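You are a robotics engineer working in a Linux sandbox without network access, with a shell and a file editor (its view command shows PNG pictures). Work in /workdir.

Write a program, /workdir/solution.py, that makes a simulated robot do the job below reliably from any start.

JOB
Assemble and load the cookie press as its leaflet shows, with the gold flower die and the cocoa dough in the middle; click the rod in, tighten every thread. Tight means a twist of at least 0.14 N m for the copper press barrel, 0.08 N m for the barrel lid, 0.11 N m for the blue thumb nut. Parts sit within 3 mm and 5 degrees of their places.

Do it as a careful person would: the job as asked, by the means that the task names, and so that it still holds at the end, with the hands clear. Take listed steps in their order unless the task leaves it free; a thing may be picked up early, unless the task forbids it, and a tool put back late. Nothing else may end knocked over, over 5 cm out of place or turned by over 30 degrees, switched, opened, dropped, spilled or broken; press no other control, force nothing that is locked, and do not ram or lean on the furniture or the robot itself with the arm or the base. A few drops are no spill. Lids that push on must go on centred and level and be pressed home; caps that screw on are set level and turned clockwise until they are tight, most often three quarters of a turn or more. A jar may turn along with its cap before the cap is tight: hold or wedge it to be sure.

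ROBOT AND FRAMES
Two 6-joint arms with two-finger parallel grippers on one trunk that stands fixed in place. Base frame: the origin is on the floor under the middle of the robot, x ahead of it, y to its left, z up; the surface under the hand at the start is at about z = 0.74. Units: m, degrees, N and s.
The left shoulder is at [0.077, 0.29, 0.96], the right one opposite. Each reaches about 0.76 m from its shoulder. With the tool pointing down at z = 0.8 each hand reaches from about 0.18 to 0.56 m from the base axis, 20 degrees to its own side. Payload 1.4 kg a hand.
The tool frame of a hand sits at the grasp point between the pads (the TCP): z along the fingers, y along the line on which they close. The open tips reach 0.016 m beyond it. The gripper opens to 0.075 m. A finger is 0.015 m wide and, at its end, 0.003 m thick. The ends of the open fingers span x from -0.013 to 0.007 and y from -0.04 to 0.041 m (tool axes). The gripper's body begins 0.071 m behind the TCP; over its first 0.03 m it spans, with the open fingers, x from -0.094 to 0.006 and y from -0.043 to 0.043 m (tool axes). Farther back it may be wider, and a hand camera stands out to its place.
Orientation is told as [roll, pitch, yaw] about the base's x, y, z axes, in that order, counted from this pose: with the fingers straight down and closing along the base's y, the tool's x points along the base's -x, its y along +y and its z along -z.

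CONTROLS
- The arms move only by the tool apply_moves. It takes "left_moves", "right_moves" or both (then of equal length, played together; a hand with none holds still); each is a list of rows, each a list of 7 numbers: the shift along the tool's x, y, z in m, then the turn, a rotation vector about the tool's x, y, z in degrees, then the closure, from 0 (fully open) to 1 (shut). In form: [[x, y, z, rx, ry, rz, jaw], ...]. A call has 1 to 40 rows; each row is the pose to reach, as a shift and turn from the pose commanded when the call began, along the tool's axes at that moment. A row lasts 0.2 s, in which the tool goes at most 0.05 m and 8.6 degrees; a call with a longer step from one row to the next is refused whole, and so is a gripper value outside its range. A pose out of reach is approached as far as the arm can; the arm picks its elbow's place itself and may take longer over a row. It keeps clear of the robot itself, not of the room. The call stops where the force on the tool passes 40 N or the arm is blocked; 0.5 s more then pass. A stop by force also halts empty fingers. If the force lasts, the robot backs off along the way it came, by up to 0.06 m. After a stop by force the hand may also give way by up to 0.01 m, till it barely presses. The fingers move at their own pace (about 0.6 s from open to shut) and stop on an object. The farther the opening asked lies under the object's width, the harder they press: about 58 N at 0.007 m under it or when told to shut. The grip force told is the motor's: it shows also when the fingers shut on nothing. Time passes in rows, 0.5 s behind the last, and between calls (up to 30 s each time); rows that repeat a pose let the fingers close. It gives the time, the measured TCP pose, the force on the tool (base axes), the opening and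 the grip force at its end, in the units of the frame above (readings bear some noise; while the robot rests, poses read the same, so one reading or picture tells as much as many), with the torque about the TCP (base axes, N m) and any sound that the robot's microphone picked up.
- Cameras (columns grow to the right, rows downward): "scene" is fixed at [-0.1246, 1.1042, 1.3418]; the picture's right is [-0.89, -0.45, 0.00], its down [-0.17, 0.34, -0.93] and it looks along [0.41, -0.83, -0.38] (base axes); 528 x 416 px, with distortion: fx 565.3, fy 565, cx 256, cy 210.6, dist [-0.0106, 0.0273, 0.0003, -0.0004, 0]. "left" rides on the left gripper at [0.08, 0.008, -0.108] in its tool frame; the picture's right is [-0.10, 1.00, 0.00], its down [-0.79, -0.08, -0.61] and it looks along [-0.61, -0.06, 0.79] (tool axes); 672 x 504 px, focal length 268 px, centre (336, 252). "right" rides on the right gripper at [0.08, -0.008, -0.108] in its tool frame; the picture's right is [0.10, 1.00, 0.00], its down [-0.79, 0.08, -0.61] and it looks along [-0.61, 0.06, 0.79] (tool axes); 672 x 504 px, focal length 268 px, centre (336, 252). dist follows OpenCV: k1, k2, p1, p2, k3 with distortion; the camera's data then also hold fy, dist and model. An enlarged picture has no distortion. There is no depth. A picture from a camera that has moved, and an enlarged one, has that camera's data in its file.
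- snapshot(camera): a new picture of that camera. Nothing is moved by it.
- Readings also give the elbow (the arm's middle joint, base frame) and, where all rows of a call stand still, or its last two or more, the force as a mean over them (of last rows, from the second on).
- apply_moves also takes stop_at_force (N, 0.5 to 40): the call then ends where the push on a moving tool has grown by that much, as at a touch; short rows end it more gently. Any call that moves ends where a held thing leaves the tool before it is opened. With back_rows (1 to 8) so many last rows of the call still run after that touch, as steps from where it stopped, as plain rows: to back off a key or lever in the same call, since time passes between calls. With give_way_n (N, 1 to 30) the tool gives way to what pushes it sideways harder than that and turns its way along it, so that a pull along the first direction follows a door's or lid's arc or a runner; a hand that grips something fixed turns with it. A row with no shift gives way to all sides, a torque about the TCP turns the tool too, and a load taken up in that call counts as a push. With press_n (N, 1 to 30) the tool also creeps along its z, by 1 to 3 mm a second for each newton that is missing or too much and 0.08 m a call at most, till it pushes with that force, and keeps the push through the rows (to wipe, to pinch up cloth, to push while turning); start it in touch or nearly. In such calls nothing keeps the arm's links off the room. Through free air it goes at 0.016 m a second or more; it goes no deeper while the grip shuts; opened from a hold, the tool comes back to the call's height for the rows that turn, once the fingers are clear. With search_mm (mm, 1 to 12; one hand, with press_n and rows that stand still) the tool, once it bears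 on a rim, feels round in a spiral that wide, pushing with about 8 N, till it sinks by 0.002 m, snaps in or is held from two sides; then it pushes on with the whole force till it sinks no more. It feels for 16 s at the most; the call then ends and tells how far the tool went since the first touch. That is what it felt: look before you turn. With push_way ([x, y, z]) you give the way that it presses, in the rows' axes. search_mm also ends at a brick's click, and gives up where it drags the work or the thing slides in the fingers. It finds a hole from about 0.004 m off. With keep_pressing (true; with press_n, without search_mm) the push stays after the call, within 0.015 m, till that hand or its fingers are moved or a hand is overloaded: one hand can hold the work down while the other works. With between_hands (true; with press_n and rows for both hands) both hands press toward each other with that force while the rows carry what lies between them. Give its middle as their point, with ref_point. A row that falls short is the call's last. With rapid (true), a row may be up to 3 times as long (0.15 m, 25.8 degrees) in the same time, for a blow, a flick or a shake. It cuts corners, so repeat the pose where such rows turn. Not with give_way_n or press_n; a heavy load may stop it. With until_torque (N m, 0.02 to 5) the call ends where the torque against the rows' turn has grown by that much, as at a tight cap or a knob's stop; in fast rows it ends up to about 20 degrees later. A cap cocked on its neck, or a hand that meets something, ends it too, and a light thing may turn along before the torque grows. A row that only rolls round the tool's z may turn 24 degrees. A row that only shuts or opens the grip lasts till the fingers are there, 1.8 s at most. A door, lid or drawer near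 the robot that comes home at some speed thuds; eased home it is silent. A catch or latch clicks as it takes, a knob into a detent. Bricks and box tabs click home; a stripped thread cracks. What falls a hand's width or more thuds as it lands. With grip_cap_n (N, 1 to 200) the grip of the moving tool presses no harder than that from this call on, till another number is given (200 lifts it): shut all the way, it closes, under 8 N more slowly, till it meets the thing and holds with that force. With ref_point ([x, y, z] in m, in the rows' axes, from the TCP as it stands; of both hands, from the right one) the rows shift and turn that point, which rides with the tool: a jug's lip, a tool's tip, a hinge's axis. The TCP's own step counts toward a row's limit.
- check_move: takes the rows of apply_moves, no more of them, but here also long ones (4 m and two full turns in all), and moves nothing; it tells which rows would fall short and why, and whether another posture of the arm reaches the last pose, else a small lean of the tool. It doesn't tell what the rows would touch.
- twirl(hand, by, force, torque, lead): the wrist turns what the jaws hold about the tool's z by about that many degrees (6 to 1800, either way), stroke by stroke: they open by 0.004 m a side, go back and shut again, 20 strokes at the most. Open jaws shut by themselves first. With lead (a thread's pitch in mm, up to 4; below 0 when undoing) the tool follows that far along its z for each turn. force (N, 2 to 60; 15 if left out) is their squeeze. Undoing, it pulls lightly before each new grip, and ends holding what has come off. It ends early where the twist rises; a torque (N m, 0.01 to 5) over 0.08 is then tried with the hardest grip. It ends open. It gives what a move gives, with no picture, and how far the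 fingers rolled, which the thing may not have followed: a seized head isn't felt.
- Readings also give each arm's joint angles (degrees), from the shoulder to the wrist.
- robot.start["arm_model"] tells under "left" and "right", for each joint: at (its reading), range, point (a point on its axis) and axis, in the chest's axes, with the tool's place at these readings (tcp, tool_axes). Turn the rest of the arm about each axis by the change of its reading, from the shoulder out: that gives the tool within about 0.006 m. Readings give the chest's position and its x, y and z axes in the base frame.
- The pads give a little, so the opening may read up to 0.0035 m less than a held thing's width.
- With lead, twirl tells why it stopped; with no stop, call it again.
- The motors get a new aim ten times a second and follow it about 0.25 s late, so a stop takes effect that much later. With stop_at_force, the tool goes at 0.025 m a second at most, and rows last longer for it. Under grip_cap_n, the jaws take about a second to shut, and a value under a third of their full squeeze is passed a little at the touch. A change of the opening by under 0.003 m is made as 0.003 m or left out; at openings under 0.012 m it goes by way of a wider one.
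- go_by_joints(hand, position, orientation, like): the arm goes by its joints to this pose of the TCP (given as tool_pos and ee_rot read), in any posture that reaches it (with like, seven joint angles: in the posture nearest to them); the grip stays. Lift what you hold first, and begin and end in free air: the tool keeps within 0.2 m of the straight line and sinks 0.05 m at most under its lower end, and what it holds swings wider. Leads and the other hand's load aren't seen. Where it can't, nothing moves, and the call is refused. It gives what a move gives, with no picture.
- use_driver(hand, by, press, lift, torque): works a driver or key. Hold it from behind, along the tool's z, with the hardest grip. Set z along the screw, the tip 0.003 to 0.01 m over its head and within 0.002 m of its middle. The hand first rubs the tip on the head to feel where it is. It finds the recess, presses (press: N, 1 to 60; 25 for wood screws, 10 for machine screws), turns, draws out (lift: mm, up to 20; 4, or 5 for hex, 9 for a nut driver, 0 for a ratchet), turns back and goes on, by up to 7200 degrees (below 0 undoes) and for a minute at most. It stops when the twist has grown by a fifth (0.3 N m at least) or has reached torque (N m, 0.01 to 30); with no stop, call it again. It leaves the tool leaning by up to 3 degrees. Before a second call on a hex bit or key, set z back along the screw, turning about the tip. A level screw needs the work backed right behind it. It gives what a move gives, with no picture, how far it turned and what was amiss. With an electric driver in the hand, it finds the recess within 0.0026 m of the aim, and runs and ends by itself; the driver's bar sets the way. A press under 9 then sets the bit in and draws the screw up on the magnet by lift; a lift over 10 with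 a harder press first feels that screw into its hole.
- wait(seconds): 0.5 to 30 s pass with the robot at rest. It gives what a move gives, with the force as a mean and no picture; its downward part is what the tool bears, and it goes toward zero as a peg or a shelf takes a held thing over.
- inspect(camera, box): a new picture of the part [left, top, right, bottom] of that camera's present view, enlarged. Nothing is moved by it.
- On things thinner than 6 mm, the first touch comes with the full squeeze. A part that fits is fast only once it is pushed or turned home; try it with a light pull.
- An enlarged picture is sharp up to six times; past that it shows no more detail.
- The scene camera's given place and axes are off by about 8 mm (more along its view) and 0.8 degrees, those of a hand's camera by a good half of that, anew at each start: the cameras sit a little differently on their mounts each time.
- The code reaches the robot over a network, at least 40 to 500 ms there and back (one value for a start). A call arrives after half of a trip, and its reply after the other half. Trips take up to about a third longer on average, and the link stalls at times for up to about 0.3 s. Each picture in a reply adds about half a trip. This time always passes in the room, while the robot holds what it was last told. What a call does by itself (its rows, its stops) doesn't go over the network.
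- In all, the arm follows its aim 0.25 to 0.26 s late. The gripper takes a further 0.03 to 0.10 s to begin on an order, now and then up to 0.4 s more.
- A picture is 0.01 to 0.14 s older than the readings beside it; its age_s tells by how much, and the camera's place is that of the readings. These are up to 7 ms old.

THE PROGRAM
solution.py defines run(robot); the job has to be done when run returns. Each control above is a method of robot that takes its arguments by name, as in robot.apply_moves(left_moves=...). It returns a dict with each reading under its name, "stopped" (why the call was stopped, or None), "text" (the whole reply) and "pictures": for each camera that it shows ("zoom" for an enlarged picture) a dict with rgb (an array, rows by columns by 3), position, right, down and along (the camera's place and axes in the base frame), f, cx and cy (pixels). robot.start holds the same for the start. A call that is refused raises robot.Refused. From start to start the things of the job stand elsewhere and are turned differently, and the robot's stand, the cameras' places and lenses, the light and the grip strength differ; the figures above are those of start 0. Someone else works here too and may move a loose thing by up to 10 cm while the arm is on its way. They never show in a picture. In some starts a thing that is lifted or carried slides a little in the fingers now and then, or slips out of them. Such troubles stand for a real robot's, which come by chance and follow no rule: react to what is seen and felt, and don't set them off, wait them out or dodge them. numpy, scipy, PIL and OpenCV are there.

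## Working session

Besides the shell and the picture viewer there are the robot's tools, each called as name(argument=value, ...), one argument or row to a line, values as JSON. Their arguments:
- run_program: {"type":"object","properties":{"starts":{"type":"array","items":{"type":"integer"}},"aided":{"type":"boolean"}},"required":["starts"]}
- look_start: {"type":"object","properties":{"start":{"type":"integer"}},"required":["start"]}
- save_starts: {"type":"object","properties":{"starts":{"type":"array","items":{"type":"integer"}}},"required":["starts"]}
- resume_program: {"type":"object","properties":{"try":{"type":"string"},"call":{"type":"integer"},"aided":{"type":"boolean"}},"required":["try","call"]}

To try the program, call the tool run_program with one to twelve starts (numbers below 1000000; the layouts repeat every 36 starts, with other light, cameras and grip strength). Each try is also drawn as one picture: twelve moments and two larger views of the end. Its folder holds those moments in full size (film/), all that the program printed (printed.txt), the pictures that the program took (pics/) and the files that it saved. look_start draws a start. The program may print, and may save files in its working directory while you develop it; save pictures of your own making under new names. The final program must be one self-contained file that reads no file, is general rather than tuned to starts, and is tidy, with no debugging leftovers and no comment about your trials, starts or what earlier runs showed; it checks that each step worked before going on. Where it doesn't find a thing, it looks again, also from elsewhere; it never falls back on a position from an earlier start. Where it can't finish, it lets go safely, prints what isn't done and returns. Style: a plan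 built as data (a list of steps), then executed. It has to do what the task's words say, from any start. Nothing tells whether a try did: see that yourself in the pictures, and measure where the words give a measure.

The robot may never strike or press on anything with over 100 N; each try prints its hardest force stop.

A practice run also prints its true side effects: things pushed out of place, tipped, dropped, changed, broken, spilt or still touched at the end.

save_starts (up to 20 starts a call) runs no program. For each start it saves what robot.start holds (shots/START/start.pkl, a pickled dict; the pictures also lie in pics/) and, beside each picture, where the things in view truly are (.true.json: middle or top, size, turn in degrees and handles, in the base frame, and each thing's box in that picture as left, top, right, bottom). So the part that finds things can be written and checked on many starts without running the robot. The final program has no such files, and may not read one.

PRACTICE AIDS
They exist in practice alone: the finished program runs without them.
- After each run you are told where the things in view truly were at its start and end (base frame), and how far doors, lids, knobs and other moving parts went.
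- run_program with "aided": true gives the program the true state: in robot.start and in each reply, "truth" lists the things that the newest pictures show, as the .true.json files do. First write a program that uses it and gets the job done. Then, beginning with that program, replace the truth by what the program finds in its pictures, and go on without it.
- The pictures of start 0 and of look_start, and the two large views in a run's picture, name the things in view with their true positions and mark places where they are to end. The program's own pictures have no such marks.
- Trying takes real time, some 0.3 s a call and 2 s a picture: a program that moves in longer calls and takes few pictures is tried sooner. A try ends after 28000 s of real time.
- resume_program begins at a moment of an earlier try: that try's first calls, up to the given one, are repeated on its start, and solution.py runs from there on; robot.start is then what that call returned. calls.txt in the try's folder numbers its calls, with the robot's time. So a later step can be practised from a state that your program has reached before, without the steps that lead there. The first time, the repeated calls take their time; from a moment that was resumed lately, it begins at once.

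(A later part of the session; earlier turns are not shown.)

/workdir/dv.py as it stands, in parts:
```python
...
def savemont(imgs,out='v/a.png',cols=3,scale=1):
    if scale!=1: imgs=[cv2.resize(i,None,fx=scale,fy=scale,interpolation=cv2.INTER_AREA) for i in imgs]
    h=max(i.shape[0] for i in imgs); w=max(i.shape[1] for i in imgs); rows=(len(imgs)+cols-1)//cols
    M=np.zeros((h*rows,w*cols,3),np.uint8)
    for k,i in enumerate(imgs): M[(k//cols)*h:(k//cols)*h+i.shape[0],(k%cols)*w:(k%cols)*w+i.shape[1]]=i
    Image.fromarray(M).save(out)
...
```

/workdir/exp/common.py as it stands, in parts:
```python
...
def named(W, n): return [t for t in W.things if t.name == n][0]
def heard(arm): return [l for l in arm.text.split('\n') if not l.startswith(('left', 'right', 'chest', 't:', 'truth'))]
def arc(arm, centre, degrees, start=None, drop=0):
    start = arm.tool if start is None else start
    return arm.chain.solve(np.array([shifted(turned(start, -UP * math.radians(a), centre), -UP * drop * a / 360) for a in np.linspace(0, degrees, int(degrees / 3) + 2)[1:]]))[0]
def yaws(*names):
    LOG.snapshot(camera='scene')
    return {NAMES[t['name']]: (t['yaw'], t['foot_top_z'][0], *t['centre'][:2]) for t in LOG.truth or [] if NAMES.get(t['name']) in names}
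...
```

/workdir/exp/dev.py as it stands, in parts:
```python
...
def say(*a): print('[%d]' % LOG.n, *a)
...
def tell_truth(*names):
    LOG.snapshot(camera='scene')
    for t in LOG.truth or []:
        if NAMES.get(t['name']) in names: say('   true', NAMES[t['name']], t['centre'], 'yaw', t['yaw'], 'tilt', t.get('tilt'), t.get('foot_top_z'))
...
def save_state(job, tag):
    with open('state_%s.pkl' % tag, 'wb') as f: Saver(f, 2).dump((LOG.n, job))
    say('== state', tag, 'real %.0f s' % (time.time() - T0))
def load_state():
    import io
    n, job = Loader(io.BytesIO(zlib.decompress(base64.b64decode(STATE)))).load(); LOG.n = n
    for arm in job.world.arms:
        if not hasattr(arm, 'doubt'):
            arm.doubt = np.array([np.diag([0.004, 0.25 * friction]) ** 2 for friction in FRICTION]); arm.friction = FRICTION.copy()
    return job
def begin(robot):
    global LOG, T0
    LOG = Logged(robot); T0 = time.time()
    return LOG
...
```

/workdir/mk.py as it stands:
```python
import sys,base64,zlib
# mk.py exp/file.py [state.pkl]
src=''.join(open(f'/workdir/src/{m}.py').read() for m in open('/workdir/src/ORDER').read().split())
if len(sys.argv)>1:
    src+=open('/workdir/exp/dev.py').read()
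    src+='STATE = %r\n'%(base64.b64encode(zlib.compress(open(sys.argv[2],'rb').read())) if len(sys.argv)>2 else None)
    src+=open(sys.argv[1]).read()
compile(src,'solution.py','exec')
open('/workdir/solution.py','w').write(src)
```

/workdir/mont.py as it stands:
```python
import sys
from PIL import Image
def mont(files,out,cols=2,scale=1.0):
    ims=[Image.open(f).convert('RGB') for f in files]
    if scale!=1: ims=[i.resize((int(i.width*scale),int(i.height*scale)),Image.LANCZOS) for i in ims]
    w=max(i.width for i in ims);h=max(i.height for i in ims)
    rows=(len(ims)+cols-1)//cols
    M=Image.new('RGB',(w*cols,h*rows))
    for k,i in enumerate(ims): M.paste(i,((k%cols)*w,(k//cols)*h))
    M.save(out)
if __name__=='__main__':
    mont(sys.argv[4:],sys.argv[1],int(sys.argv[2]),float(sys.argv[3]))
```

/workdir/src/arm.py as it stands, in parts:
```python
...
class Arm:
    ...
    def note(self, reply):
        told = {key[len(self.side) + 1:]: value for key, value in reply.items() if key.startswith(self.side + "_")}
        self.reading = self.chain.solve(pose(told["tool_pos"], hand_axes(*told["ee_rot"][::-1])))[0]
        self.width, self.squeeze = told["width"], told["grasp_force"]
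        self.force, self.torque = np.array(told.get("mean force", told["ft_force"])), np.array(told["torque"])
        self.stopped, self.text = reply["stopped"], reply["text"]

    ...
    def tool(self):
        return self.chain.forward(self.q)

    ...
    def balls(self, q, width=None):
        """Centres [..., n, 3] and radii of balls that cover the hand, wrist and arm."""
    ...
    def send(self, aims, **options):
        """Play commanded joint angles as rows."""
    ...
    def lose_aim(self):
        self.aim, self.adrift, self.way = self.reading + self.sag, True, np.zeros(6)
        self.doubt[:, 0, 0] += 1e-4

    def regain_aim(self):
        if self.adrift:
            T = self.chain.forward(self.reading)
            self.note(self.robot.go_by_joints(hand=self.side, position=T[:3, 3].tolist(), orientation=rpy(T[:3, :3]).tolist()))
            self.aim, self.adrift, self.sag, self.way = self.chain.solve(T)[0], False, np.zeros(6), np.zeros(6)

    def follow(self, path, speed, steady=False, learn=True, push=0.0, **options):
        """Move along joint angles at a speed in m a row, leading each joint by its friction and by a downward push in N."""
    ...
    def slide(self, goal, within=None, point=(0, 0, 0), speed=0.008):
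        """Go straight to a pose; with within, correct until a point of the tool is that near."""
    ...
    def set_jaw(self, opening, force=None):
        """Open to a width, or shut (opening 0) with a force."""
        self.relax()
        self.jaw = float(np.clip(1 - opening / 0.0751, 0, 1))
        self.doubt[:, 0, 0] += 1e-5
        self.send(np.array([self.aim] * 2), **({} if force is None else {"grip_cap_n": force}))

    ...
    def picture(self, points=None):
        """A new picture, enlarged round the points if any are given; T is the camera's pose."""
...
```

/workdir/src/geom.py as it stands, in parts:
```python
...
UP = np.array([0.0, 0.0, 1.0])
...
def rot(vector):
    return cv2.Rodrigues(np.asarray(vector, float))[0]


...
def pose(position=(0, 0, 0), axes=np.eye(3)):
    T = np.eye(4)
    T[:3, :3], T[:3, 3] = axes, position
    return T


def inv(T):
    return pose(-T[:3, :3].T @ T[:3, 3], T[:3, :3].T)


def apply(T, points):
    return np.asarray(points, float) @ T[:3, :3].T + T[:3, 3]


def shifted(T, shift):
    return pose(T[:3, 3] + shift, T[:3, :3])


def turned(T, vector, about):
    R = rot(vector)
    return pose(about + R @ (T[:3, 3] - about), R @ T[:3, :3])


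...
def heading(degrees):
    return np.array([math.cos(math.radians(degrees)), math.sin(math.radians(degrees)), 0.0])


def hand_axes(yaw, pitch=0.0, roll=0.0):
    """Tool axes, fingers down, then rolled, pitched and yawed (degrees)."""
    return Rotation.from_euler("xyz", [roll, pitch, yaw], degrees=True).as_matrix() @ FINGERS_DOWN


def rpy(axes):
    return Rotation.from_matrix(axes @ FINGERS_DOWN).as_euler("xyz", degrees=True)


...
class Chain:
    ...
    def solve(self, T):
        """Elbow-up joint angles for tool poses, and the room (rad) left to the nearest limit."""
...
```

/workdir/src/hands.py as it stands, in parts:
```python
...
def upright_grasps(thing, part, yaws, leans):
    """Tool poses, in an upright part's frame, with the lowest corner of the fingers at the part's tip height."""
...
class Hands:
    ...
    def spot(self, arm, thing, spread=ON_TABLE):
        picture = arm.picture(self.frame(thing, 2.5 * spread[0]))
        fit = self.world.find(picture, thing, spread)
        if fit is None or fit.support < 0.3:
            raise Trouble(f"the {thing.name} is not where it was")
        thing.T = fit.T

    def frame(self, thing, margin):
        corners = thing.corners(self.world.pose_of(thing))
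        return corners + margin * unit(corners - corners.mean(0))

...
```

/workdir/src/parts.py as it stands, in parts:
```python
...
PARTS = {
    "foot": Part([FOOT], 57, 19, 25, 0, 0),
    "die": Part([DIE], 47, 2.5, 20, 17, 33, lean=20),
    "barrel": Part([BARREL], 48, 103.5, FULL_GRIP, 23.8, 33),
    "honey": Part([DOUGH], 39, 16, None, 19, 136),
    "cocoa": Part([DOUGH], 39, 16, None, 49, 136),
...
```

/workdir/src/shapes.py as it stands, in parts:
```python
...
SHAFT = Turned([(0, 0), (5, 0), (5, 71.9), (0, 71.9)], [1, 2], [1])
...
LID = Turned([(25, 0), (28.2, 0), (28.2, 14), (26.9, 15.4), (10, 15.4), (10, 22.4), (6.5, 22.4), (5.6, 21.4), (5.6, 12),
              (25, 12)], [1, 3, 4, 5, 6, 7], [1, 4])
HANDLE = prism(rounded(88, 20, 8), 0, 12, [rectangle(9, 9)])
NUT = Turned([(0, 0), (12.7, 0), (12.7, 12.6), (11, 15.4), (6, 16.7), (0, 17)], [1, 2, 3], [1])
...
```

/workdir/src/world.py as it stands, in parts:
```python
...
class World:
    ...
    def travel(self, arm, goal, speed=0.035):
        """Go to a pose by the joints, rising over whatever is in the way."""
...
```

resume_program(
  try="051_start0",
  call=565,
  aided=true,
)

```text
start 0: the program ran to its end; ended at 982 s after 39 calls; force stops 0; side effects: none; picture: runs/052_start0/film.png
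truly, at the start (base frame, m): cookie press foot middle [0.433, 0.132, 0.756], turned 97.0 degrees; flower die middle [0.393, 0.33, 0.763], turned -88.0 degrees; honey dough round middle [0.402, -0.089, 0.759], turned -92.0 degrees; cocoa dough round middle [0.342, -0.051, 0.759], turned -92.0 degrees; honey dough round middle [0.34, -0.122, 0.759], turned -92.0 degrees; press piston middle [0.25, 0.153, 0.753], turned 9.0 degrees; press handle middle [0.322, 0.085, 0.746], turned 58.0 degrees; copper press barrel middle [0.524, 0.199, 0.765], turned -90.0 degrees; piston rod middle [0.506, -0.034, 0.795], turned -83.0 degrees; barrel lid middle [0.543, 0.08, 0.751], turned -148.0 degrees; blue thumb nut middle [0.255, 0.093, 0.748], turned -69.0 degrees; dough plate middle [0.362, -0.088, 0.746], turned -92.0 degrees; star die middle [0.313, 0.327, 0.763], turned -88.0 degrees; rod holder middle [0.506, -0.034, 0.756], turned -83.0 degrees; die holder middle [0.393, 0.33, 0.75], turned -88.0 degrees; ribbon die middle [0.473, 0.334, 0.763], turned -88.0 degrees
truly, at the end (base frame, m): cookie press foot middle [0.375, 0.173, 0.756], turned -46.0 degrees; press handle middle [0.375, 0.173, 0.938], turned -81.0 degrees; copper press barrel middle [0.375, 0.173, 0.82], turned 112.0 degrees; piston rod middle [0.375, 0.173, 0.906], turned 96.0 degrees; barrel lid middle [0.375, 0.173, 0.876], turned 158.0 degrees; blue thumb nut middle [0.375, 0.173, 0.958], turned -44.0 degrees; star die middle [0.313, 0.327, 0.763], turned -88.0 degrees; die holder middle [0.393, 0.33, 0.75], turned -88.0 degrees; ribbon die middle [0.473, 0.334, 0.763], turned -88.0 degrees; rod holder middle [0.505, -0.035, 0.756], turned -83.0 degrees; dough plate middle [0.361, -0.088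, 0.746], turned -92.0 degrees; cookie press leaflet middle [0.75, 0.137, 0.873], turned -85.0 degrees; sugar bee middle [0.495, 0.51, 0.764], turned 0.0 degrees
[567]   find foot sup 0.86 seen 672 shift [ 1.31 -0.19 -0.02] turn [-0.17 -0.02  0.  ]
[568]   find handle sup 0.85 seen 234 shift [-0.07 -0.52 -0.1 ] turn [ 0.06 -0.   -0.05]
[572] [0.11 0.05 0.08]
[573] [ 4.1 -1.4  0.3]
[576] plan nut 3.72 [ -0. -10. -54.] [ -0.07  -9.46 -29.99]
[578]   find nut sup 0.40 seen 180 shift [ 3.63 -5.06  1.43] turn [ 0.02 -0.02 -0.  ]
[584] width 0.0244 22.3 []
[587]   find nut sup 0.38 seen 145 shift [ 1.55 -1.16 -2.26] turn [ 0.64  1.41 -0.01]
[587]   find nut sup 0.33 seen 150 shift [ 1.46 -1.14 -2.12] turn [-2.41 -3.94  0.  ]
[588]   find rod sup 0.83 seen 50 shift [-1.73  2.07 -0.15] turn [ 0.36  0.13 -8.29]
[588] top [  1.51   1.95 212.51] yaw [ 0.62 -0.01 82.93]
[596] h 213.0 [ 0.07  0.68 -1.68] [-1.1 -0.5  1.3] []
[597] h 211.0 [ 0.05 -0.03  0.11] [-0.9 -0.8  1.7] []
[598] h 209.0 [-0.39  0.56 -0.78] [ 1.3 -1.   3.4] []
[600]    true rod [0.374, 0.174, 0.906] yaw 96.0 tilt 2 [0.859, 0.954]
[600]    true nut [0.372, 0.175, 0.958] yaw -45.0 tilt 2 [0.949, 0.967]
[604]   find nut sup 0.45 seen 180 shift [-1.84  2.23  5.02] turn [-0.96 -0.83 -0.  ]
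[605]    true handle [0.375, 0.173, 0.938] yaw -81.0 tilt 0 [0.931, 0.944]
[605]    true nut [0.375, 0.173, 0.958] yaw -44.0 tilt 0 [0.95, 0.967]
[605] [  0.06   2.86 212.08]
[605] == state nuton real 63 s
```

```bash
cd /workdir && python3 mont.py v/a.png 2 0.75 runs/052_start0/fit_578.jpg runs/052_start0/fit_587.jpg runs/052_start0/fit_588.jpg runs/052_start0/fit_604.jpg; tail -1 runs/052_start0/calls.txt
```

```text
604 982.1 s snapshot
```

View /workdir/v/a.png

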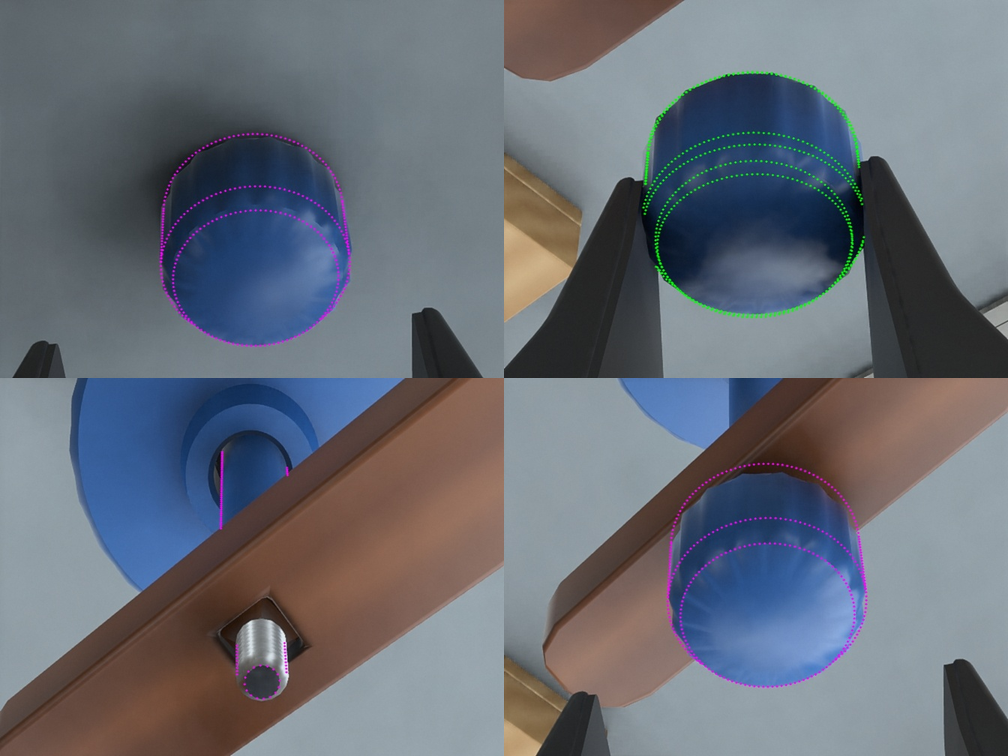

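```bash
cd /workdir
cat exp/common.py > exp/m26.py && cat >> exp/m26.py <<'E'
def run(robot):
    robot = begin(robot); H = load_state(); W = H.world; arm = W.left; B = W.right
    press, rod, h, nut = [named(W, n) for n in ('foot', 'rod', 'handle', 'nut')]
    h.T = pose(apply(press.T, [0, 0, 0.191]), rot(UP * math.radians(99))); nut.T = pose(apply(press.T, [0, 0, 0.21]))
    H.spot(arm, h, np.array([.003, .003, .001, .01, .01, .1])); c = h.T[:3, 3].copy(); yaw = math.degrees(math.atan2(h.T[1, 0], h.T[0, 0]))
    W.things.remove(rod); W.things.remove(h); W.things.remove(nut)
    press.body += [(SHAFT, pose([0, 0, 0.119])), (HANDLE, inv(press.T) @ h.T)]; W.things.append(nut)
    way = c - arm.base; az = math.degrees(math.atan2(way[1], way[0]))
    G = lambda y: pose([*c[:2], nut.T[2, 3]]) @ upright_grasps(nut, PARTS['nut'], [y], (0,))[0]
    W.travel(arm, shifted(G(az + 105), 0.03 * UP))
    ax = hand_axes(yaw, -92); hold = pose([0, 0, 0.197] - 0.034 * heading(yaw) - ax @ [0.001, 0, 0.010], ax)
    at = lambda back: shifted(hold, press.T[:3, 3] - back * heading(yaw))
    say('room', np.degrees(B.chain.solve(np.array([at(0), at(0.04)]))[1]))
    B.jaw = 1 - 0.04 / 0.0751; W.travel(B, at(0.04)); mine = press.T.copy()
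    H.spot(B, press, np.array([.005, .005, .005, .01, .01, .01])); B.slide(at(0.012))
    H.spot(B, press, np.array([.002, .002, .002, .01, .01, .01])); B.slide(at(0), within=0.001); B.set_jaw(0, 40); say('hold', B.width, B.force, B.torque)
    B.picture(); press.T = mine; tell_truth('handle', 'foot', 'nut')
    ys = az + np.arange(105, -106, -5); q = arm.chain.solve(np.array([shifted(G(y), -0.005 * UP) for y in ys]))[0]
    A, ra = arm.balls(q, 0.04); C, rc = B.balls(B.q); d = (np.linalg.norm(A[:, :, None] - C, axis=-1) - ra[:, None] - rc).min((1, 2)); say((d * 1000).round())
    sweep = 5 * (np.argmax(d < 0.005) - 1) if (d < 0.005).any() else 210
    save_state(H, 'held')
    for k in range(12):
        arm.slide(G(az + 105), within=0.0012, point=(0, 0, 0.012)); arm.set_jaw(0, 25); say('width', arm.width, arm.force, arm.torque, heard(arm))
        start = arm.tool
        for part in range(2):
            arm.follow(arc(arm, c, sweep / 2, start=turned(start, -UP * math.radians(part * sweep / 2), c)), 0.02, steady=True, until_torque=0.15)
            say('stroke', (arm.tool[:3, 3] - start[:3, 3]) * 1000, arm.force, arm.torque, B.force, B.torque, heard(arm), yaws('handle', 'nut'))
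            if arm.stopped: break
        if arm.stopped: break
        arm.set_jaw(0.04); arm.follow(arc(arm, c, sweep, start=G(az + 105))[::-1], 0.03, steady=True)
    for k in range(4):
        arm.follow(arc(arm, c, 2 + k), 0.005, steady=True); B.note(robot.wait(seconds=0.5))
        say('more', rpy(arm.tool[:3, :3]), arm.force, arm.torque, B.torque, heard(arm), yaws('handle', 'nut'))
    arm.send(np.array([arm.reading + arm.sag])); arm.way = np.zeros(6); arm.set_jaw(0.04); arm.slide(shifted(arm.tool, 0.04 * UP))
    B.set_jaw(0.04); B.slide(shifted(B.tool, -0.05 * heading(yaw))); tell_truth('handle', 'foot', 'nut', 'rod')
E
python3 mk.py exp/m26.py runs/052_start0/state_nuton.pkl
```

```text
(no output)
```

resume_program(
  try="052_start0",
  call=604,
  aided=true,
)

```text
start 0: the program ran to its end; ended at 1060 s after 52 calls; force stops 0; side effects: none; picture: runs/053_start0/film.png
truly, at the start (base frame, m): cookie press foot middle [0.433, 0.132, 0.756], turned 97.0 degrees; flower die middle [0.393, 0.33, 0.763], turned -88.0 degrees; honey dough round middle [0.402, -0.089, 0.759], turned -92.0 degrees; cocoa dough round middle [0.342, -0.051, 0.759], turned -92.0 degrees; honey dough round middle [0.34, -0.122, 0.759], turned -92.0 degrees; press piston middle [0.25, 0.153, 0.753], turned 9.0 degrees; press handle middle [0.322, 0.085, 0.746], turned 58.0 degrees; copper press barrel middle [0.524, 0.199, 0.765], turned -90.0 degrees; piston rod middle [0.506, -0.034, 0.795], turned -83.0 degrees; barrel lid middle [0.543, 0.08, 0.751], turned -148.0 degrees; blue thumb nut middle [0.255, 0.093, 0.748], turned -69.0 degrees; dough plate middle [0.362, -0.088, 0.746], turned -92.0 degrees; star die middle [0.313, 0.327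, 0.763], turned -88.0 degrees; rod holder middle [0.506, -0.034, 0.756], turned -83.0 degrees; die holder middle [0.393, 0.33, 0.75], turned -88.0 degrees; ribbon die middle [0.473, 0.334, 0.763], turned -88.0 degrees
truly, at the end (base frame, m): cookie press foot middle [0.375, 0.173, 0.756], turned -45.0 degrees; press handle middle [0.375, 0.173, 0.938], turned -83.0 degrees; copper press barrel middle [0.375, 0.173, 0.82], turned 113.0 degrees; piston rod middle [0.375, 0.172, 0.906], turned 97.0 degrees; barrel lid middle [0.375, 0.173, 0.876], turned 159.0 degrees; blue thumb nut middle [0.375, 0.172, 0.957], turned 65.0 degrees; rod holder middle [0.505, -0.035, 0.756], turned -83.0 degrees; dough plate middle [0.361, -0.088, 0.746], turned -92.0 degrees; star die middle [0.313, 0.327, 0.763], turned -88.0 degrees; die holder middle [0.393, 0.33, 0.75], turned -88.0 degrees; ribbon die middle [0.473, 0.334, 0.763], turned -88.0 degrees; cookie press leaflet middle [0.75, 0.137, 0.873], turned -85.0 degrees; sugar bee middle [0.495, 0.51, 0.764], turned 0.0 degrees
03]
[617] hold 0.0192 [ 0.49  0.   -0.48] [ 0.02 -0.02  0.04]
[619]    true foot [0.375, 0.173, 0.756] yaw -46.0 tilt 0 [0.74, 0.773]
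[619]    true handle [0.374, 0.173, 0.938] yaw -83.0 tilt 0 [0.931, 0.944]
[619]    true nut [0.374, 0.173, 0.958] yaw -44.0 tilt 0 [0.949, 0.967]
[619] [ 16.  15.  14.  12.  11.  10.   8.   7.   6.   6.   6.   6.   6.   6.   6.   6.   7.   8.   8.   8.   8.   8.   8.   8.   8.   6.  -2. -10. -15.  -8.  -1.  -9. -15.  -9. -12. -13.  -5.  -3. -11.
 -14.  -7.   2.   8.]
[619] == state held real 19 s
[624] width 0.0252 [-0.79  0.28 -0.5 ] [ 0.02 -0.01 -0.03] []
[626] stroke [-1.47  0.41 -0.45] [-3.1  0.5 -0.3] [-0.04 -0.05  0.06] [ 0.49  0.   -0.48] [ 0.02 -0.02  0.04] [] {'handle': (-83.0, 0.932, 0.375, 0.173), 'nut': (-106.0, 0.949, 0.376, 0.173)}
[628] stroke [-2.01  0.73 -0.06] [ 3.4 -1.4  1.2] [-0.1   0.09  0.06] [ 0.49  0.   -0.48] [ 0.02 -0.02  0.04] [] {'handle': (-83.0, 0.932, 0.375, 0.173), 'nut': (-168.0, 0.949, 0.375, 0.173)}
[635] width 0.0248 [-0.12  0.22 -0.27] [ 0.01 -0.01  0.  ] []
[637] stroke [-1.21 -0.63 -0.33] [-3.4  0.5 -0.2] [-0.05  0.    0.07] [ 0.49  0.   -0.48] [ 0.02 -0.02  0.04] [] {'handle': (-83.0, 0.932, 0.375, 0.173), 'nut': (131.0, 0.949, 0.375, 0.173)}
[639] stroke [-2.25 -1.68 -0.17] [-0.4  0.8 -1.2] [-0.01 -0.01  0.  ] [ 0.49  0.   -0.48] [ 0.02 -0.02  0.04] ['stopped in row 12 (left hand): the torque grew by the amount asked; the commanded pose is now the measured one'] {'handle': (-83.0, 0.932, 0.375, 0.173), 'nut': (69.0, 0.949, 0.375, 0.173)}
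[642] more [ -0.19   0.16 -41.23] [ 4.1 -0.5  1.5] [-0.19  0.19  0.34] [ 0.13 -0.1  -0.24] [] {'handle': (-83.0, 0.932, 0.375, 0.173), 'nut': (69.0, 0.949, 0.375, 0.173)}
[645] more [ -0.38   0.13 -42.03] [0.2 2.1 0.2] [-0.34  0.35  0.71] [ 0.23 -0.24 -0.41] [] {'handle': (-83.0, 0.932, 0.375, 0.173), 'nut': (68.0, 0.949, 0.375, 0.173)}
[648] more [ -0.65  -0.12 -43.23] [2.9 1.4 0.3] [-0.38  0.46  0.82] [ 0.29 -0.4  -0.59] [] {'handle': (-83.0, 0.932, 0.376, 0.173), 'nut': (67.0, 0.949, 0.376, 0.174)}
[651] more [ -0.72  -0.45 -44.33] [5.8 0.8 2.3] [-0.43  0.69  1.07] [ 0.31 -0.58 -0.77] [] {'handle': (-83.0, 0.932, 0.376, 0.174), 'nut': (66.0, 0.949, 0.376, 0.174)}
[657]    true foot [0.375, 0.173, 0.756] yaw -45.0 tilt 0 [0.74, 0.773]
[657]    true handle [0.375, 0.173, 0.938] yaw -83.0 tilt 0 [0.931, 0.944]
[657]    true rod [0.375, 0.172, 0.906] yaw 97.0 tilt 0 [0.859, 0.953]
[657]    true nut [0.375, 0.172, 0.957] yaw 65.0 tilt 0 [0.949, 0.966]
```

View /workdir/runs/053_start0/film.png

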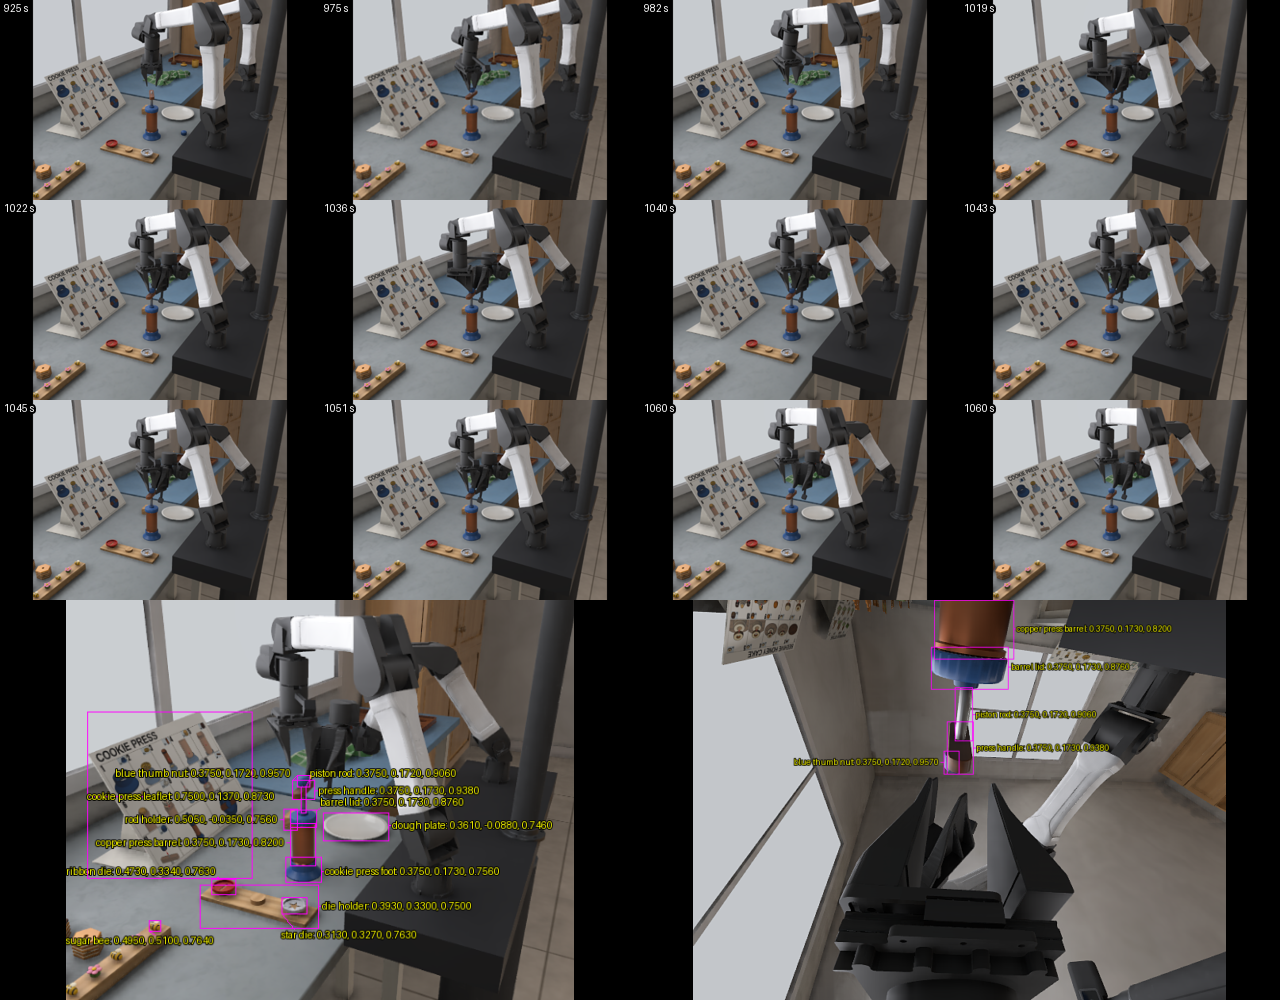

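```bash
cd /workdir
tail -1 runs/053_start0/calls.txt
cat exp/common.py > exp/m27.py && cat >> exp/m27.py <<'E'
def run(robot):
    robot = begin(robot); H = load_state(); W = H.world; arm = W.left; B = W.right
    for a in W.arms: a.note(robot.wait(seconds=0.5)); a.lose_aim(); a.regain_aim()
    press, nut = named(W, 'foot'), named(W, 'nut'); c = apply(nut.T, [0, 0, 0])
    B.slide(shifted(B.tool, -0.06 * heading(99)))
    B.slide(pose(c + 0.085 * UP - 0.06 * heading(75), hand_axes(75, -85)), speed=0.02) if False else None
    arm.slide(shifted(arm.tool, 0.02 * UP))
    W.travel(arm, pose(c + 0.075 * UP - 0.04 * heading(-10), hand_axes(-10, -55)))
    arm.picture(H.frame(nut, 0.015)); arm.picture()
    robot.inspect(camera='left', box=[250, 200, 474, 368])
    tell_truth('nut', 'handle')
E
python3 mk.py exp/m27.py runs/053_start0/state_held.pkl
```

```text
656 1060.3 s snapshot
```

resume_program(
  try="053_start0",
  call=656,
  aided=true,
)

```text
start 0: the program crashed; ended at 1068 s after 5 calls; force stops 0; side effects: none; picture: runs/054_start0/film.png
truly, at the start (base frame, m): cookie press foot middle [0.433, 0.132, 0.756], turned 97.0 degrees; flower die middle [0.393, 0.33, 0.763], turned -88.0 degrees; honey dough round middle [0.402, -0.089, 0.759], turned -92.0 degrees; cocoa dough round middle [0.342, -0.051, 0.759], turned -92.0 degrees; honey dough round middle [0.34, -0.122, 0.759], turned -92.0 degrees; press piston middle [0.25, 0.153, 0.753], turned 9.0 degrees; press handle middle [0.322, 0.085, 0.746], turned 58.0 degrees; copper press barrel middle [0.524, 0.199, 0.765], turned -90.0 degrees; piston rod middle [0.506, -0.034, 0.795], turned -83.0 degrees; barrel lid middle [0.543, 0.08, 0.751], turned -148.0 degrees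; blue thumb nut middle [0.255, 0.093, 0.748], turned -69.0 degrees; dough plate middle [0.362, -0.088, 0.746], turned -92.0 degrees; star die middle [0.313, 0.327, 0.763], turned -88.0 degrees; rod holder middle [0.506, -0.034, 0.756], turned -83.0 degrees; die holder middle [0.393, 0.33, 0.75], turned -88.0 degrees; ribbon die middle [0.473, 0.334, 0.763], turned -88.0 degrees
truly, at the end (base frame, m): cookie press foot middle [0.375, 0.173, 0.756], turned -45.0 degrees; press handle middle [0.375, 0.173, 0.938], turned -83.0 degrees; copper press barrel middle [0.375, 0.173, 0.82], turned 113.0 degrees; piston rod middle [0.375, 0.172, 0.906], turned 97.0 degrees; barrel lid middle [0.375, 0.173, 0.876], turned 159.0 degrees; blue thumb nut middle [0.375, 0.172, 0.957], turned 65.0 degrees; rod holder middle [0.505, -0.035, 0.756], turned -83.0 degrees; dough plate middle [0.361, -0.088, 0.746], turned -92.0 degrees; star die middle [0.313, 0.327, 0.763], turned -88.0 degrees; die holder middle [0.393, 0.33, 0.75], turned -88.0 degrees; ribbon die middle [0.473, 0.334, 0.763], turned -88.0 degrees; cookie press leaflet middle [0.75, 0.137, 0.873], turned -85.0 degrees; sugar bee middle [0.495, 0.51, 0.764], turned 0.0 degrees
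Traceback (most recent call last):
  File "solution.py", line 1165, in run
    arm.slide(shifted(arm.tool, 0.02 * UP))
    ~~~~~~~~~^^^^^^^^^^^^^^^^^^^^^^^^^^^^^^
  File "solution.py", line 599, in slide
    self.follow(self.line(goal), speed)
                ~~~~~~~~~^^^^^^
  File "solution.py", line 593, in line
    raise Trouble(f"the {self.side} arm cannot reach there")
<run_path>.Trouble: the left arm cannot reach there
```

```bash
cd /workdir && cat exp/common.py > exp/m27.py && cat >> exp/m27.py <<'E'
def run(robot):
    robot = begin(robot); H = load_state(); W = H.world; arm = W.left; B = W.right
    for a in W.arms: a.note(robot.wait(seconds=0.5)); a.lose_aim(); a.regain_aim()
    press, nut = named(W, 'foot'), named(W, 'nut'); c = apply(nut.T, [0, 0, 0])
    B.slide(shifted(B.tool, -0.05 * heading(99)))
    B.slide(pose(c + 0.0 * UP - 0.075 * heading(55), hand_axes(55, -58)), speed=0.02)
    B.picture(H.frame(nut, 0.012)); B.picture()
    B.slide(pose([0.50, -0.06, 0.96], hand_axes(30, -45)), speed=0.02)
    B.picture(); B.picture(np.array([[0.72, 0.10, 0.76], [0.72, -0.06, 0.76], [0.76, 0.1, 0.86], [0.76, -0.06, 0.86]]))
E
python3 mk.py exp/m27.py runs/053_start0/state_held.pkl
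```

```text
(no output)
```

resume_program(
  try="053_start0",
  call=656,
  aided=true,
)

```text
start 0: the program ran to its end; ended at 1078 s after 11 calls; force stops 0; side effects: none; picture: runs/055_start0/film.png
truly, at the start (base frame, m): cookie press foot middle [0.433, 0.132, 0.756], turned 97.0 degrees; flower die middle [0.393, 0.33, 0.763], turned -88.0 degrees; honey dough round middle [0.402, -0.089, 0.759], turned -92.0 degrees; cocoa dough round middle [0.342, -0.051, 0.759], turned -92.0 degrees; honey dough round middle [0.34, -0.122, 0.759], turned -92.0 degrees; press piston middle [0.25, 0.153, 0.753], turned 9.0 degrees; press handle middle [0.322, 0.085, 0.746], turned 58.0 degrees; copper press barrel middle [0.524, 0.199, 0.765], turned -90.0 degrees; piston rod middle [0.506, -0.034, 0.795], turned -83.0 degrees; barrel lid middle [0.543, 0.08, 0.751], turned -148.0 degrees; blue thumb nut middle [0.255, 0.093, 0.748], turned -69.0 degrees; dough plate middle [0.362, -0.088, 0.746], turned -92.0 degrees; star die middle [0.313, 0.327, 0.763], turned -88.0 degrees; rod holder middle [0.506, -0.034, 0.756], turned -83.0 degrees; die holder middle [0.393, 0.33, 0.75], turned -88.0 degrees; ribbon die middle [0.473, 0.334, 0.763], turned -88.0 degrees
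truly, at the end (base frame, m): cookie press foot middle [0.375, 0.173, 0.756], turned -45.0 degrees; press handle middle [0.375, 0.173, 0.938], turned -83.0 degrees; copper press barrel middle [0.375, 0.173, 0.82], turned 113.0 degrees; piston rod middle [0.375, 0.172, 0.906], turned 97.0 degrees; barrel lid middle [0.375, 0.173, 0.876], turned 159.0 degrees; blue thumb nut middle [0.375, 0.172, 0.957], turned 65.0 degrees; rod holder middle [0.505, -0.035, 0.756], turned -83.0 degrees; dough plate middle [0.361, -0.088, 0.746], turned -92.0 degrees; star die middle [0.313, 0.327, 0.763], turned -88.0 degrees; die holder middle [0.393, 0.33, 0.75], turned -88.0 degrees; ribbon die middle [0.473, 0.334, 0.763], turned -88.0 degrees; cookie press leaflet middle [0.75, 0.137, 0.873], turned -85.0 degrees; sugar bee middle [0.495, 0.51, 0.764], turned 0.0 degrees
```

```bash
cd /workdir && python3 mont.py v/a.png 2 0.9 $(ls runs/055_start0/pics/*.png | tail -4)
```

```text
(no output)
```

View /workdir/v/a.png

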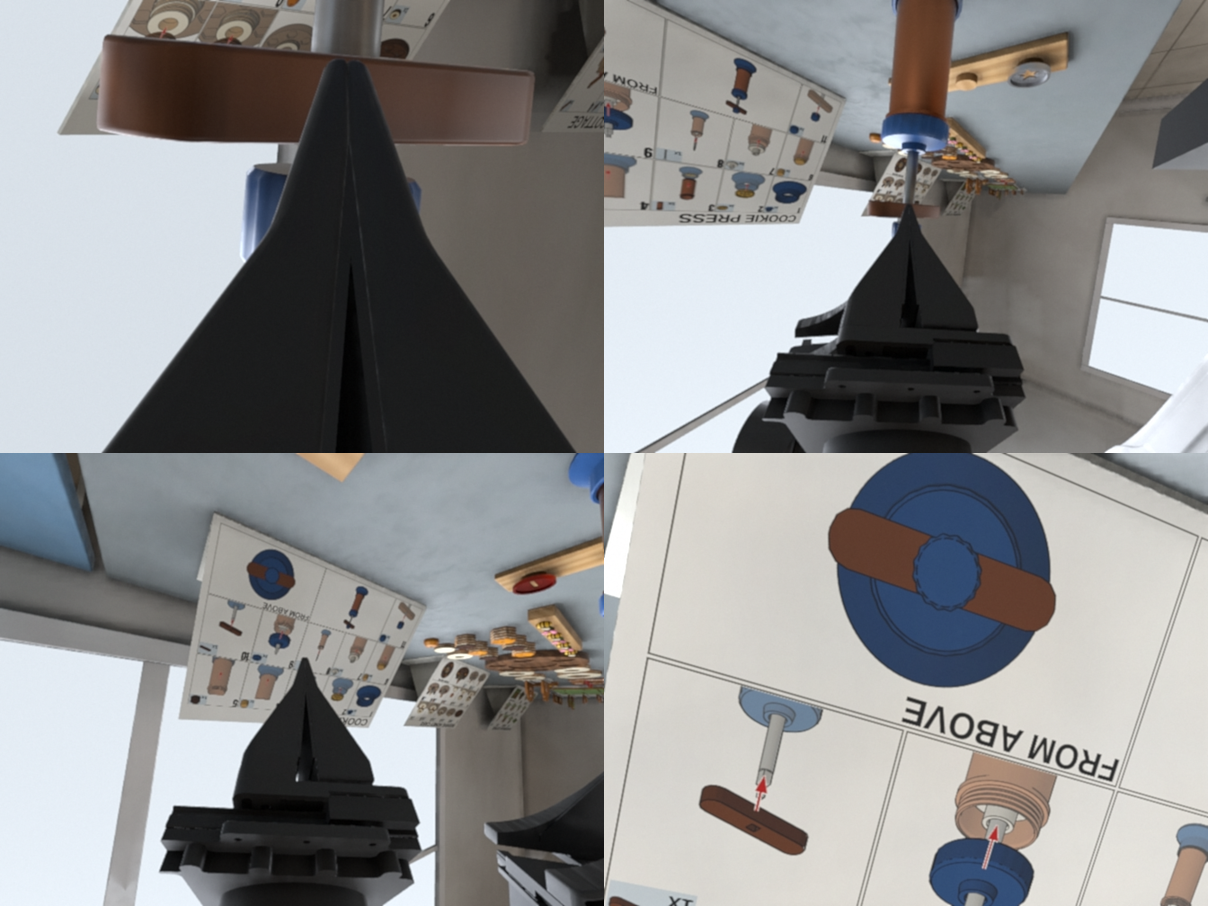

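```bash
cd /workdir && cat exp/common.py > exp/m27.py && cat >> exp/m27.py <<'E'
def run(robot):
    robot = begin(robot); H = load_state(); W = H.world; B = W.right; B.jaw = 0
    B.note(robot.wait(seconds=0.5)); B.lose_aim(); B.regain_aim()
    B.slide(pose([0.60, 0.08, 0.93], hand_axes(35, -45)), speed=0.02)
    p = B.picture()
    for box in ([330, 90, 442, 174], [420, 90, 532, 174], [250, 60, 474, 228]): robot.inspect(camera='right', box=box)
E
python3 mk.py exp/m27.py runs/053_start0/state_held.pkl; tail -1 runs/055_start0/calls.txt
```

```text
667 1078.0 s inspect
```

resume_program(
  try="055_start0",
  call=667,
  aided=true,
)

```text
start 0: the program crashed; ended at 1080 s after 2 calls; force stops 0; side effects: none; picture: runs/056_start0/film.png
truly, at the start (base frame, m): cookie press foot middle [0.433, 0.132, 0.756], turned 97.0 degrees; flower die middle [0.393, 0.33, 0.763], turned -88.0 degrees; honey dough round middle [0.402, -0.089, 0.759], turned -92.0 degrees; cocoa dough round middle [0.342, -0.051, 0.759], turned -92.0 degrees; honey dough round middle [0.34, -0.122, 0.759], turned -92.0 degrees; press piston middle [0.25, 0.153, 0.753], turned 9.0 degrees; press handle middle [0.322, 0.085, 0.746], turned 58.0 degrees; copper press barrel middle [0.524, 0.199, 0.765], turned -90.0 degrees; piston rod middle [0.506, -0.034, 0.795], turned -83.0 degrees; barrel lid middle [0.543, 0.08, 0.751], turned -148.0 degrees; blue thumb nut middle [0.255, 0.093, 0.748], turned -69.0 degrees; dough plate middle [0.362, -0.088, 0.746], turned -92.0 degrees; star die middle [0.313, 0.327, 0.763], turned -88.0 degrees; rod holder middle [0.506, -0.034, 0.756], turned -83.0 degrees; die holder middle [0.393, 0.33, 0.75], turned -88.0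 degrees; ribbon die middle [0.473, 0.334, 0.763], turned -88.0 degrees
truly, at the end (base frame, m): cookie press foot middle [0.375, 0.173, 0.756], turned -45.0 degrees; press handle middle [0.375, 0.173, 0.938], turned -83.0 degrees; copper press barrel middle [0.375, 0.173, 0.82], turned 113.0 degrees; piston rod middle [0.375, 0.172, 0.906], turned 97.0 degrees; barrel lid middle [0.375, 0.173, 0.876], turned 159.0 degrees; blue thumb nut middle [0.375, 0.172, 0.957], turned 65.0 degrees; rod holder middle [0.505, -0.035, 0.756], turned -83.0 degrees; dough plate middle [0.361, -0.088, 0.746], turned -92.0 degrees; star die middle [0.313, 0.327, 0.763], turned -88.0 degrees; die holder middle [0.393, 0.33, 0.75], turned -88.0 degrees; ribbon die middle [0.473, 0.334, 0.763], turned -88.0 degrees; cookie press leaflet middle [0.75, 0.137, 0.873], turned -85.0 degrees; sugar bee middle [0.495, 0.51, 0.764], turned 0.0 degrees
Traceback (most recent call last):
  File "solution.py", line 1162, in run
    B.slide(pose([0.60, 0.08, 0.93], hand_axes(35, -45)), speed=0.02)
    ~~~~~~~^^^^^^^^^^^^^^^^^^^^^^^^^^^^^^^^^^^^^^^^^^^^^^^^^^^^^^^^^^
  File "solution.py", line 599, in slide
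    self.follow(self.line(goal), speed)
                ~~~~~~~~~^^^^^^
  File "solution.py", line 593, in line
    raise Trouble(f"the {self.side} arm cannot reach there")
<run_path>.Trouble: the right arm cannot reach there
```

```bash
cd /workdir && python3 mont.py v/a.png 2 0.8 $(ls runs/056_start0/pics/*.png | tail -4)
```

```text
(no output)
```

View /workdir/v/a.png

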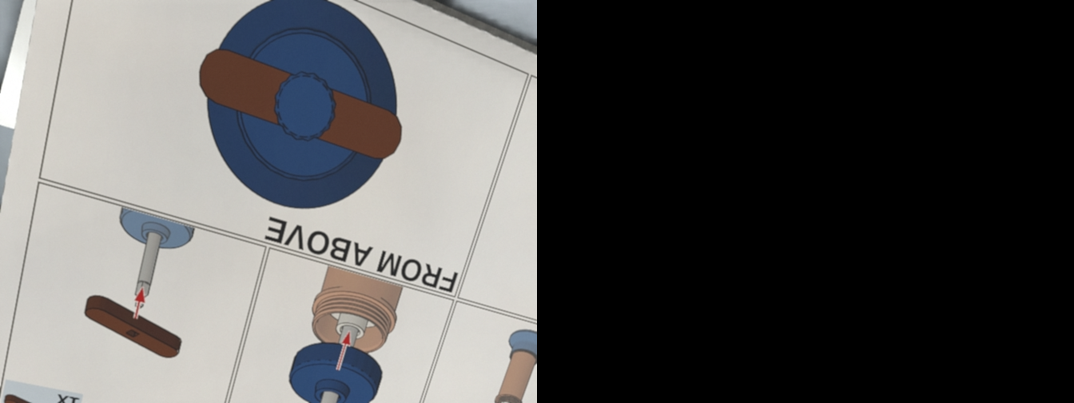

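```bash
cd /workdir && cat exp/common.py > exp/m27.py && cat >> exp/m27.py <<'E'
def run(robot):
    robot = begin(robot)
    for box in ([345, 130, 457, 214], [400, 140, 512, 224]): robot.inspect(camera='right', box=box)
E
python3 mk.py exp/m27.py runs/053_start0/state_held.pkl
```

```text
(no output)
```

resume_program(
  try="055_start0",
  call=667,
)

```text
start 0: the program ran to its end; ended at 1079 s after 2 calls; force stops 0; side effects: none; picture: runs/057_start0/film.png
truly, at the start (base frame, m): cookie press foot middle [0.433, 0.132, 0.756], turned 97.0 degrees; flower die middle [0.393, 0.33, 0.763], turned -88.0 degrees; honey dough round middle [0.402, -0.089, 0.759], turned -92.0 degrees; cocoa dough round middle [0.342, -0.051, 0.759], turned -92.0 degrees; honey dough round middle [0.34, -0.122, 0.759], turned -92.0 degrees; press piston middle [0.25, 0.153, 0.753], turned 9.0 degrees; press handle middle [0.322, 0.085, 0.746], turned 58.0 degrees; copper press barrel middle [0.524, 0.199, 0.765], turned -90.0 degrees; piston rod middle [0.506, -0.034, 0.795], turned -83.0 degrees; barrel lid middle [0.543, 0.08, 0.751], turned -148.0 degrees; blue thumb nut middle [0.255, 0.093, 0.748], turned -69.0 degrees; dough plate middle [0.362, -0.088, 0.746], turned -92.0 degrees; star die middle [0.313, 0.327, 0.763], turned -88.0 degrees; rod holder middle [0.506, -0.034, 0.756], turned -83.0 degrees; die holder middle [0.393, 0.33, 0.75], turned -88.0 degrees; ribbon die middle [0.473, 0.334, 0.763], turned -88.0 degrees
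truly, at the end (base frame, m): cookie press foot middle [0.375, 0.173, 0.756], turned -45.0 degrees; press handle middle [0.375, 0.173, 0.938], turned -83.0 degrees; copper press barrel middle [0.375, 0.173, 0.82], turned 113.0 degrees; piston rod middle [0.375, 0.172, 0.906], turned 97.0 degrees; barrel lid middle [0.375, 0.173, 0.876], turned 159.0 degrees; blue thumb nut middle [0.375, 0.172, 0.957], turned 65.0 degrees; rod holder middle [0.505, -0.035, 0.756], turned -83.0 degrees; dough plate middle [0.361, -0.088, 0.746], turned -92.0 degrees; star die middle [0.313, 0.327, 0.763], turned -88.0 degrees; die holder middle [0.393, 0.33, 0.75], turned -88.0 degrees; ribbon die middle [0.473, 0.334, 0.763], turned -88.0 degrees; cookie press leaflet middle [0.75, 0.137, 0.873], turned -85.0 degrees; sugar bee middle [0.495, 0.51, 0.764], turned 0.0 degrees
```

```bash
cd /workdir && python3 - <<'E'
from dv import *
a=[np.array(Image.open(f).convert('RGB'))[::-1,::-1] for f in sorted(glob.glob('runs/057_start0/pics/*zoom.png'))[-2:-1]]
b=np.array(Image.open(sorted(glob.glob('runs/049_start0/pics/*zoom.png'))[1]).convert('RGB'))[330:430,130:240][::-1,::-1]
savemont(a+[cv2.resize(b,None,fx=5,fy=5,interpolation=cv2.INTER_CUBIC)],cols=2)
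E
```

```text
(no output)
```

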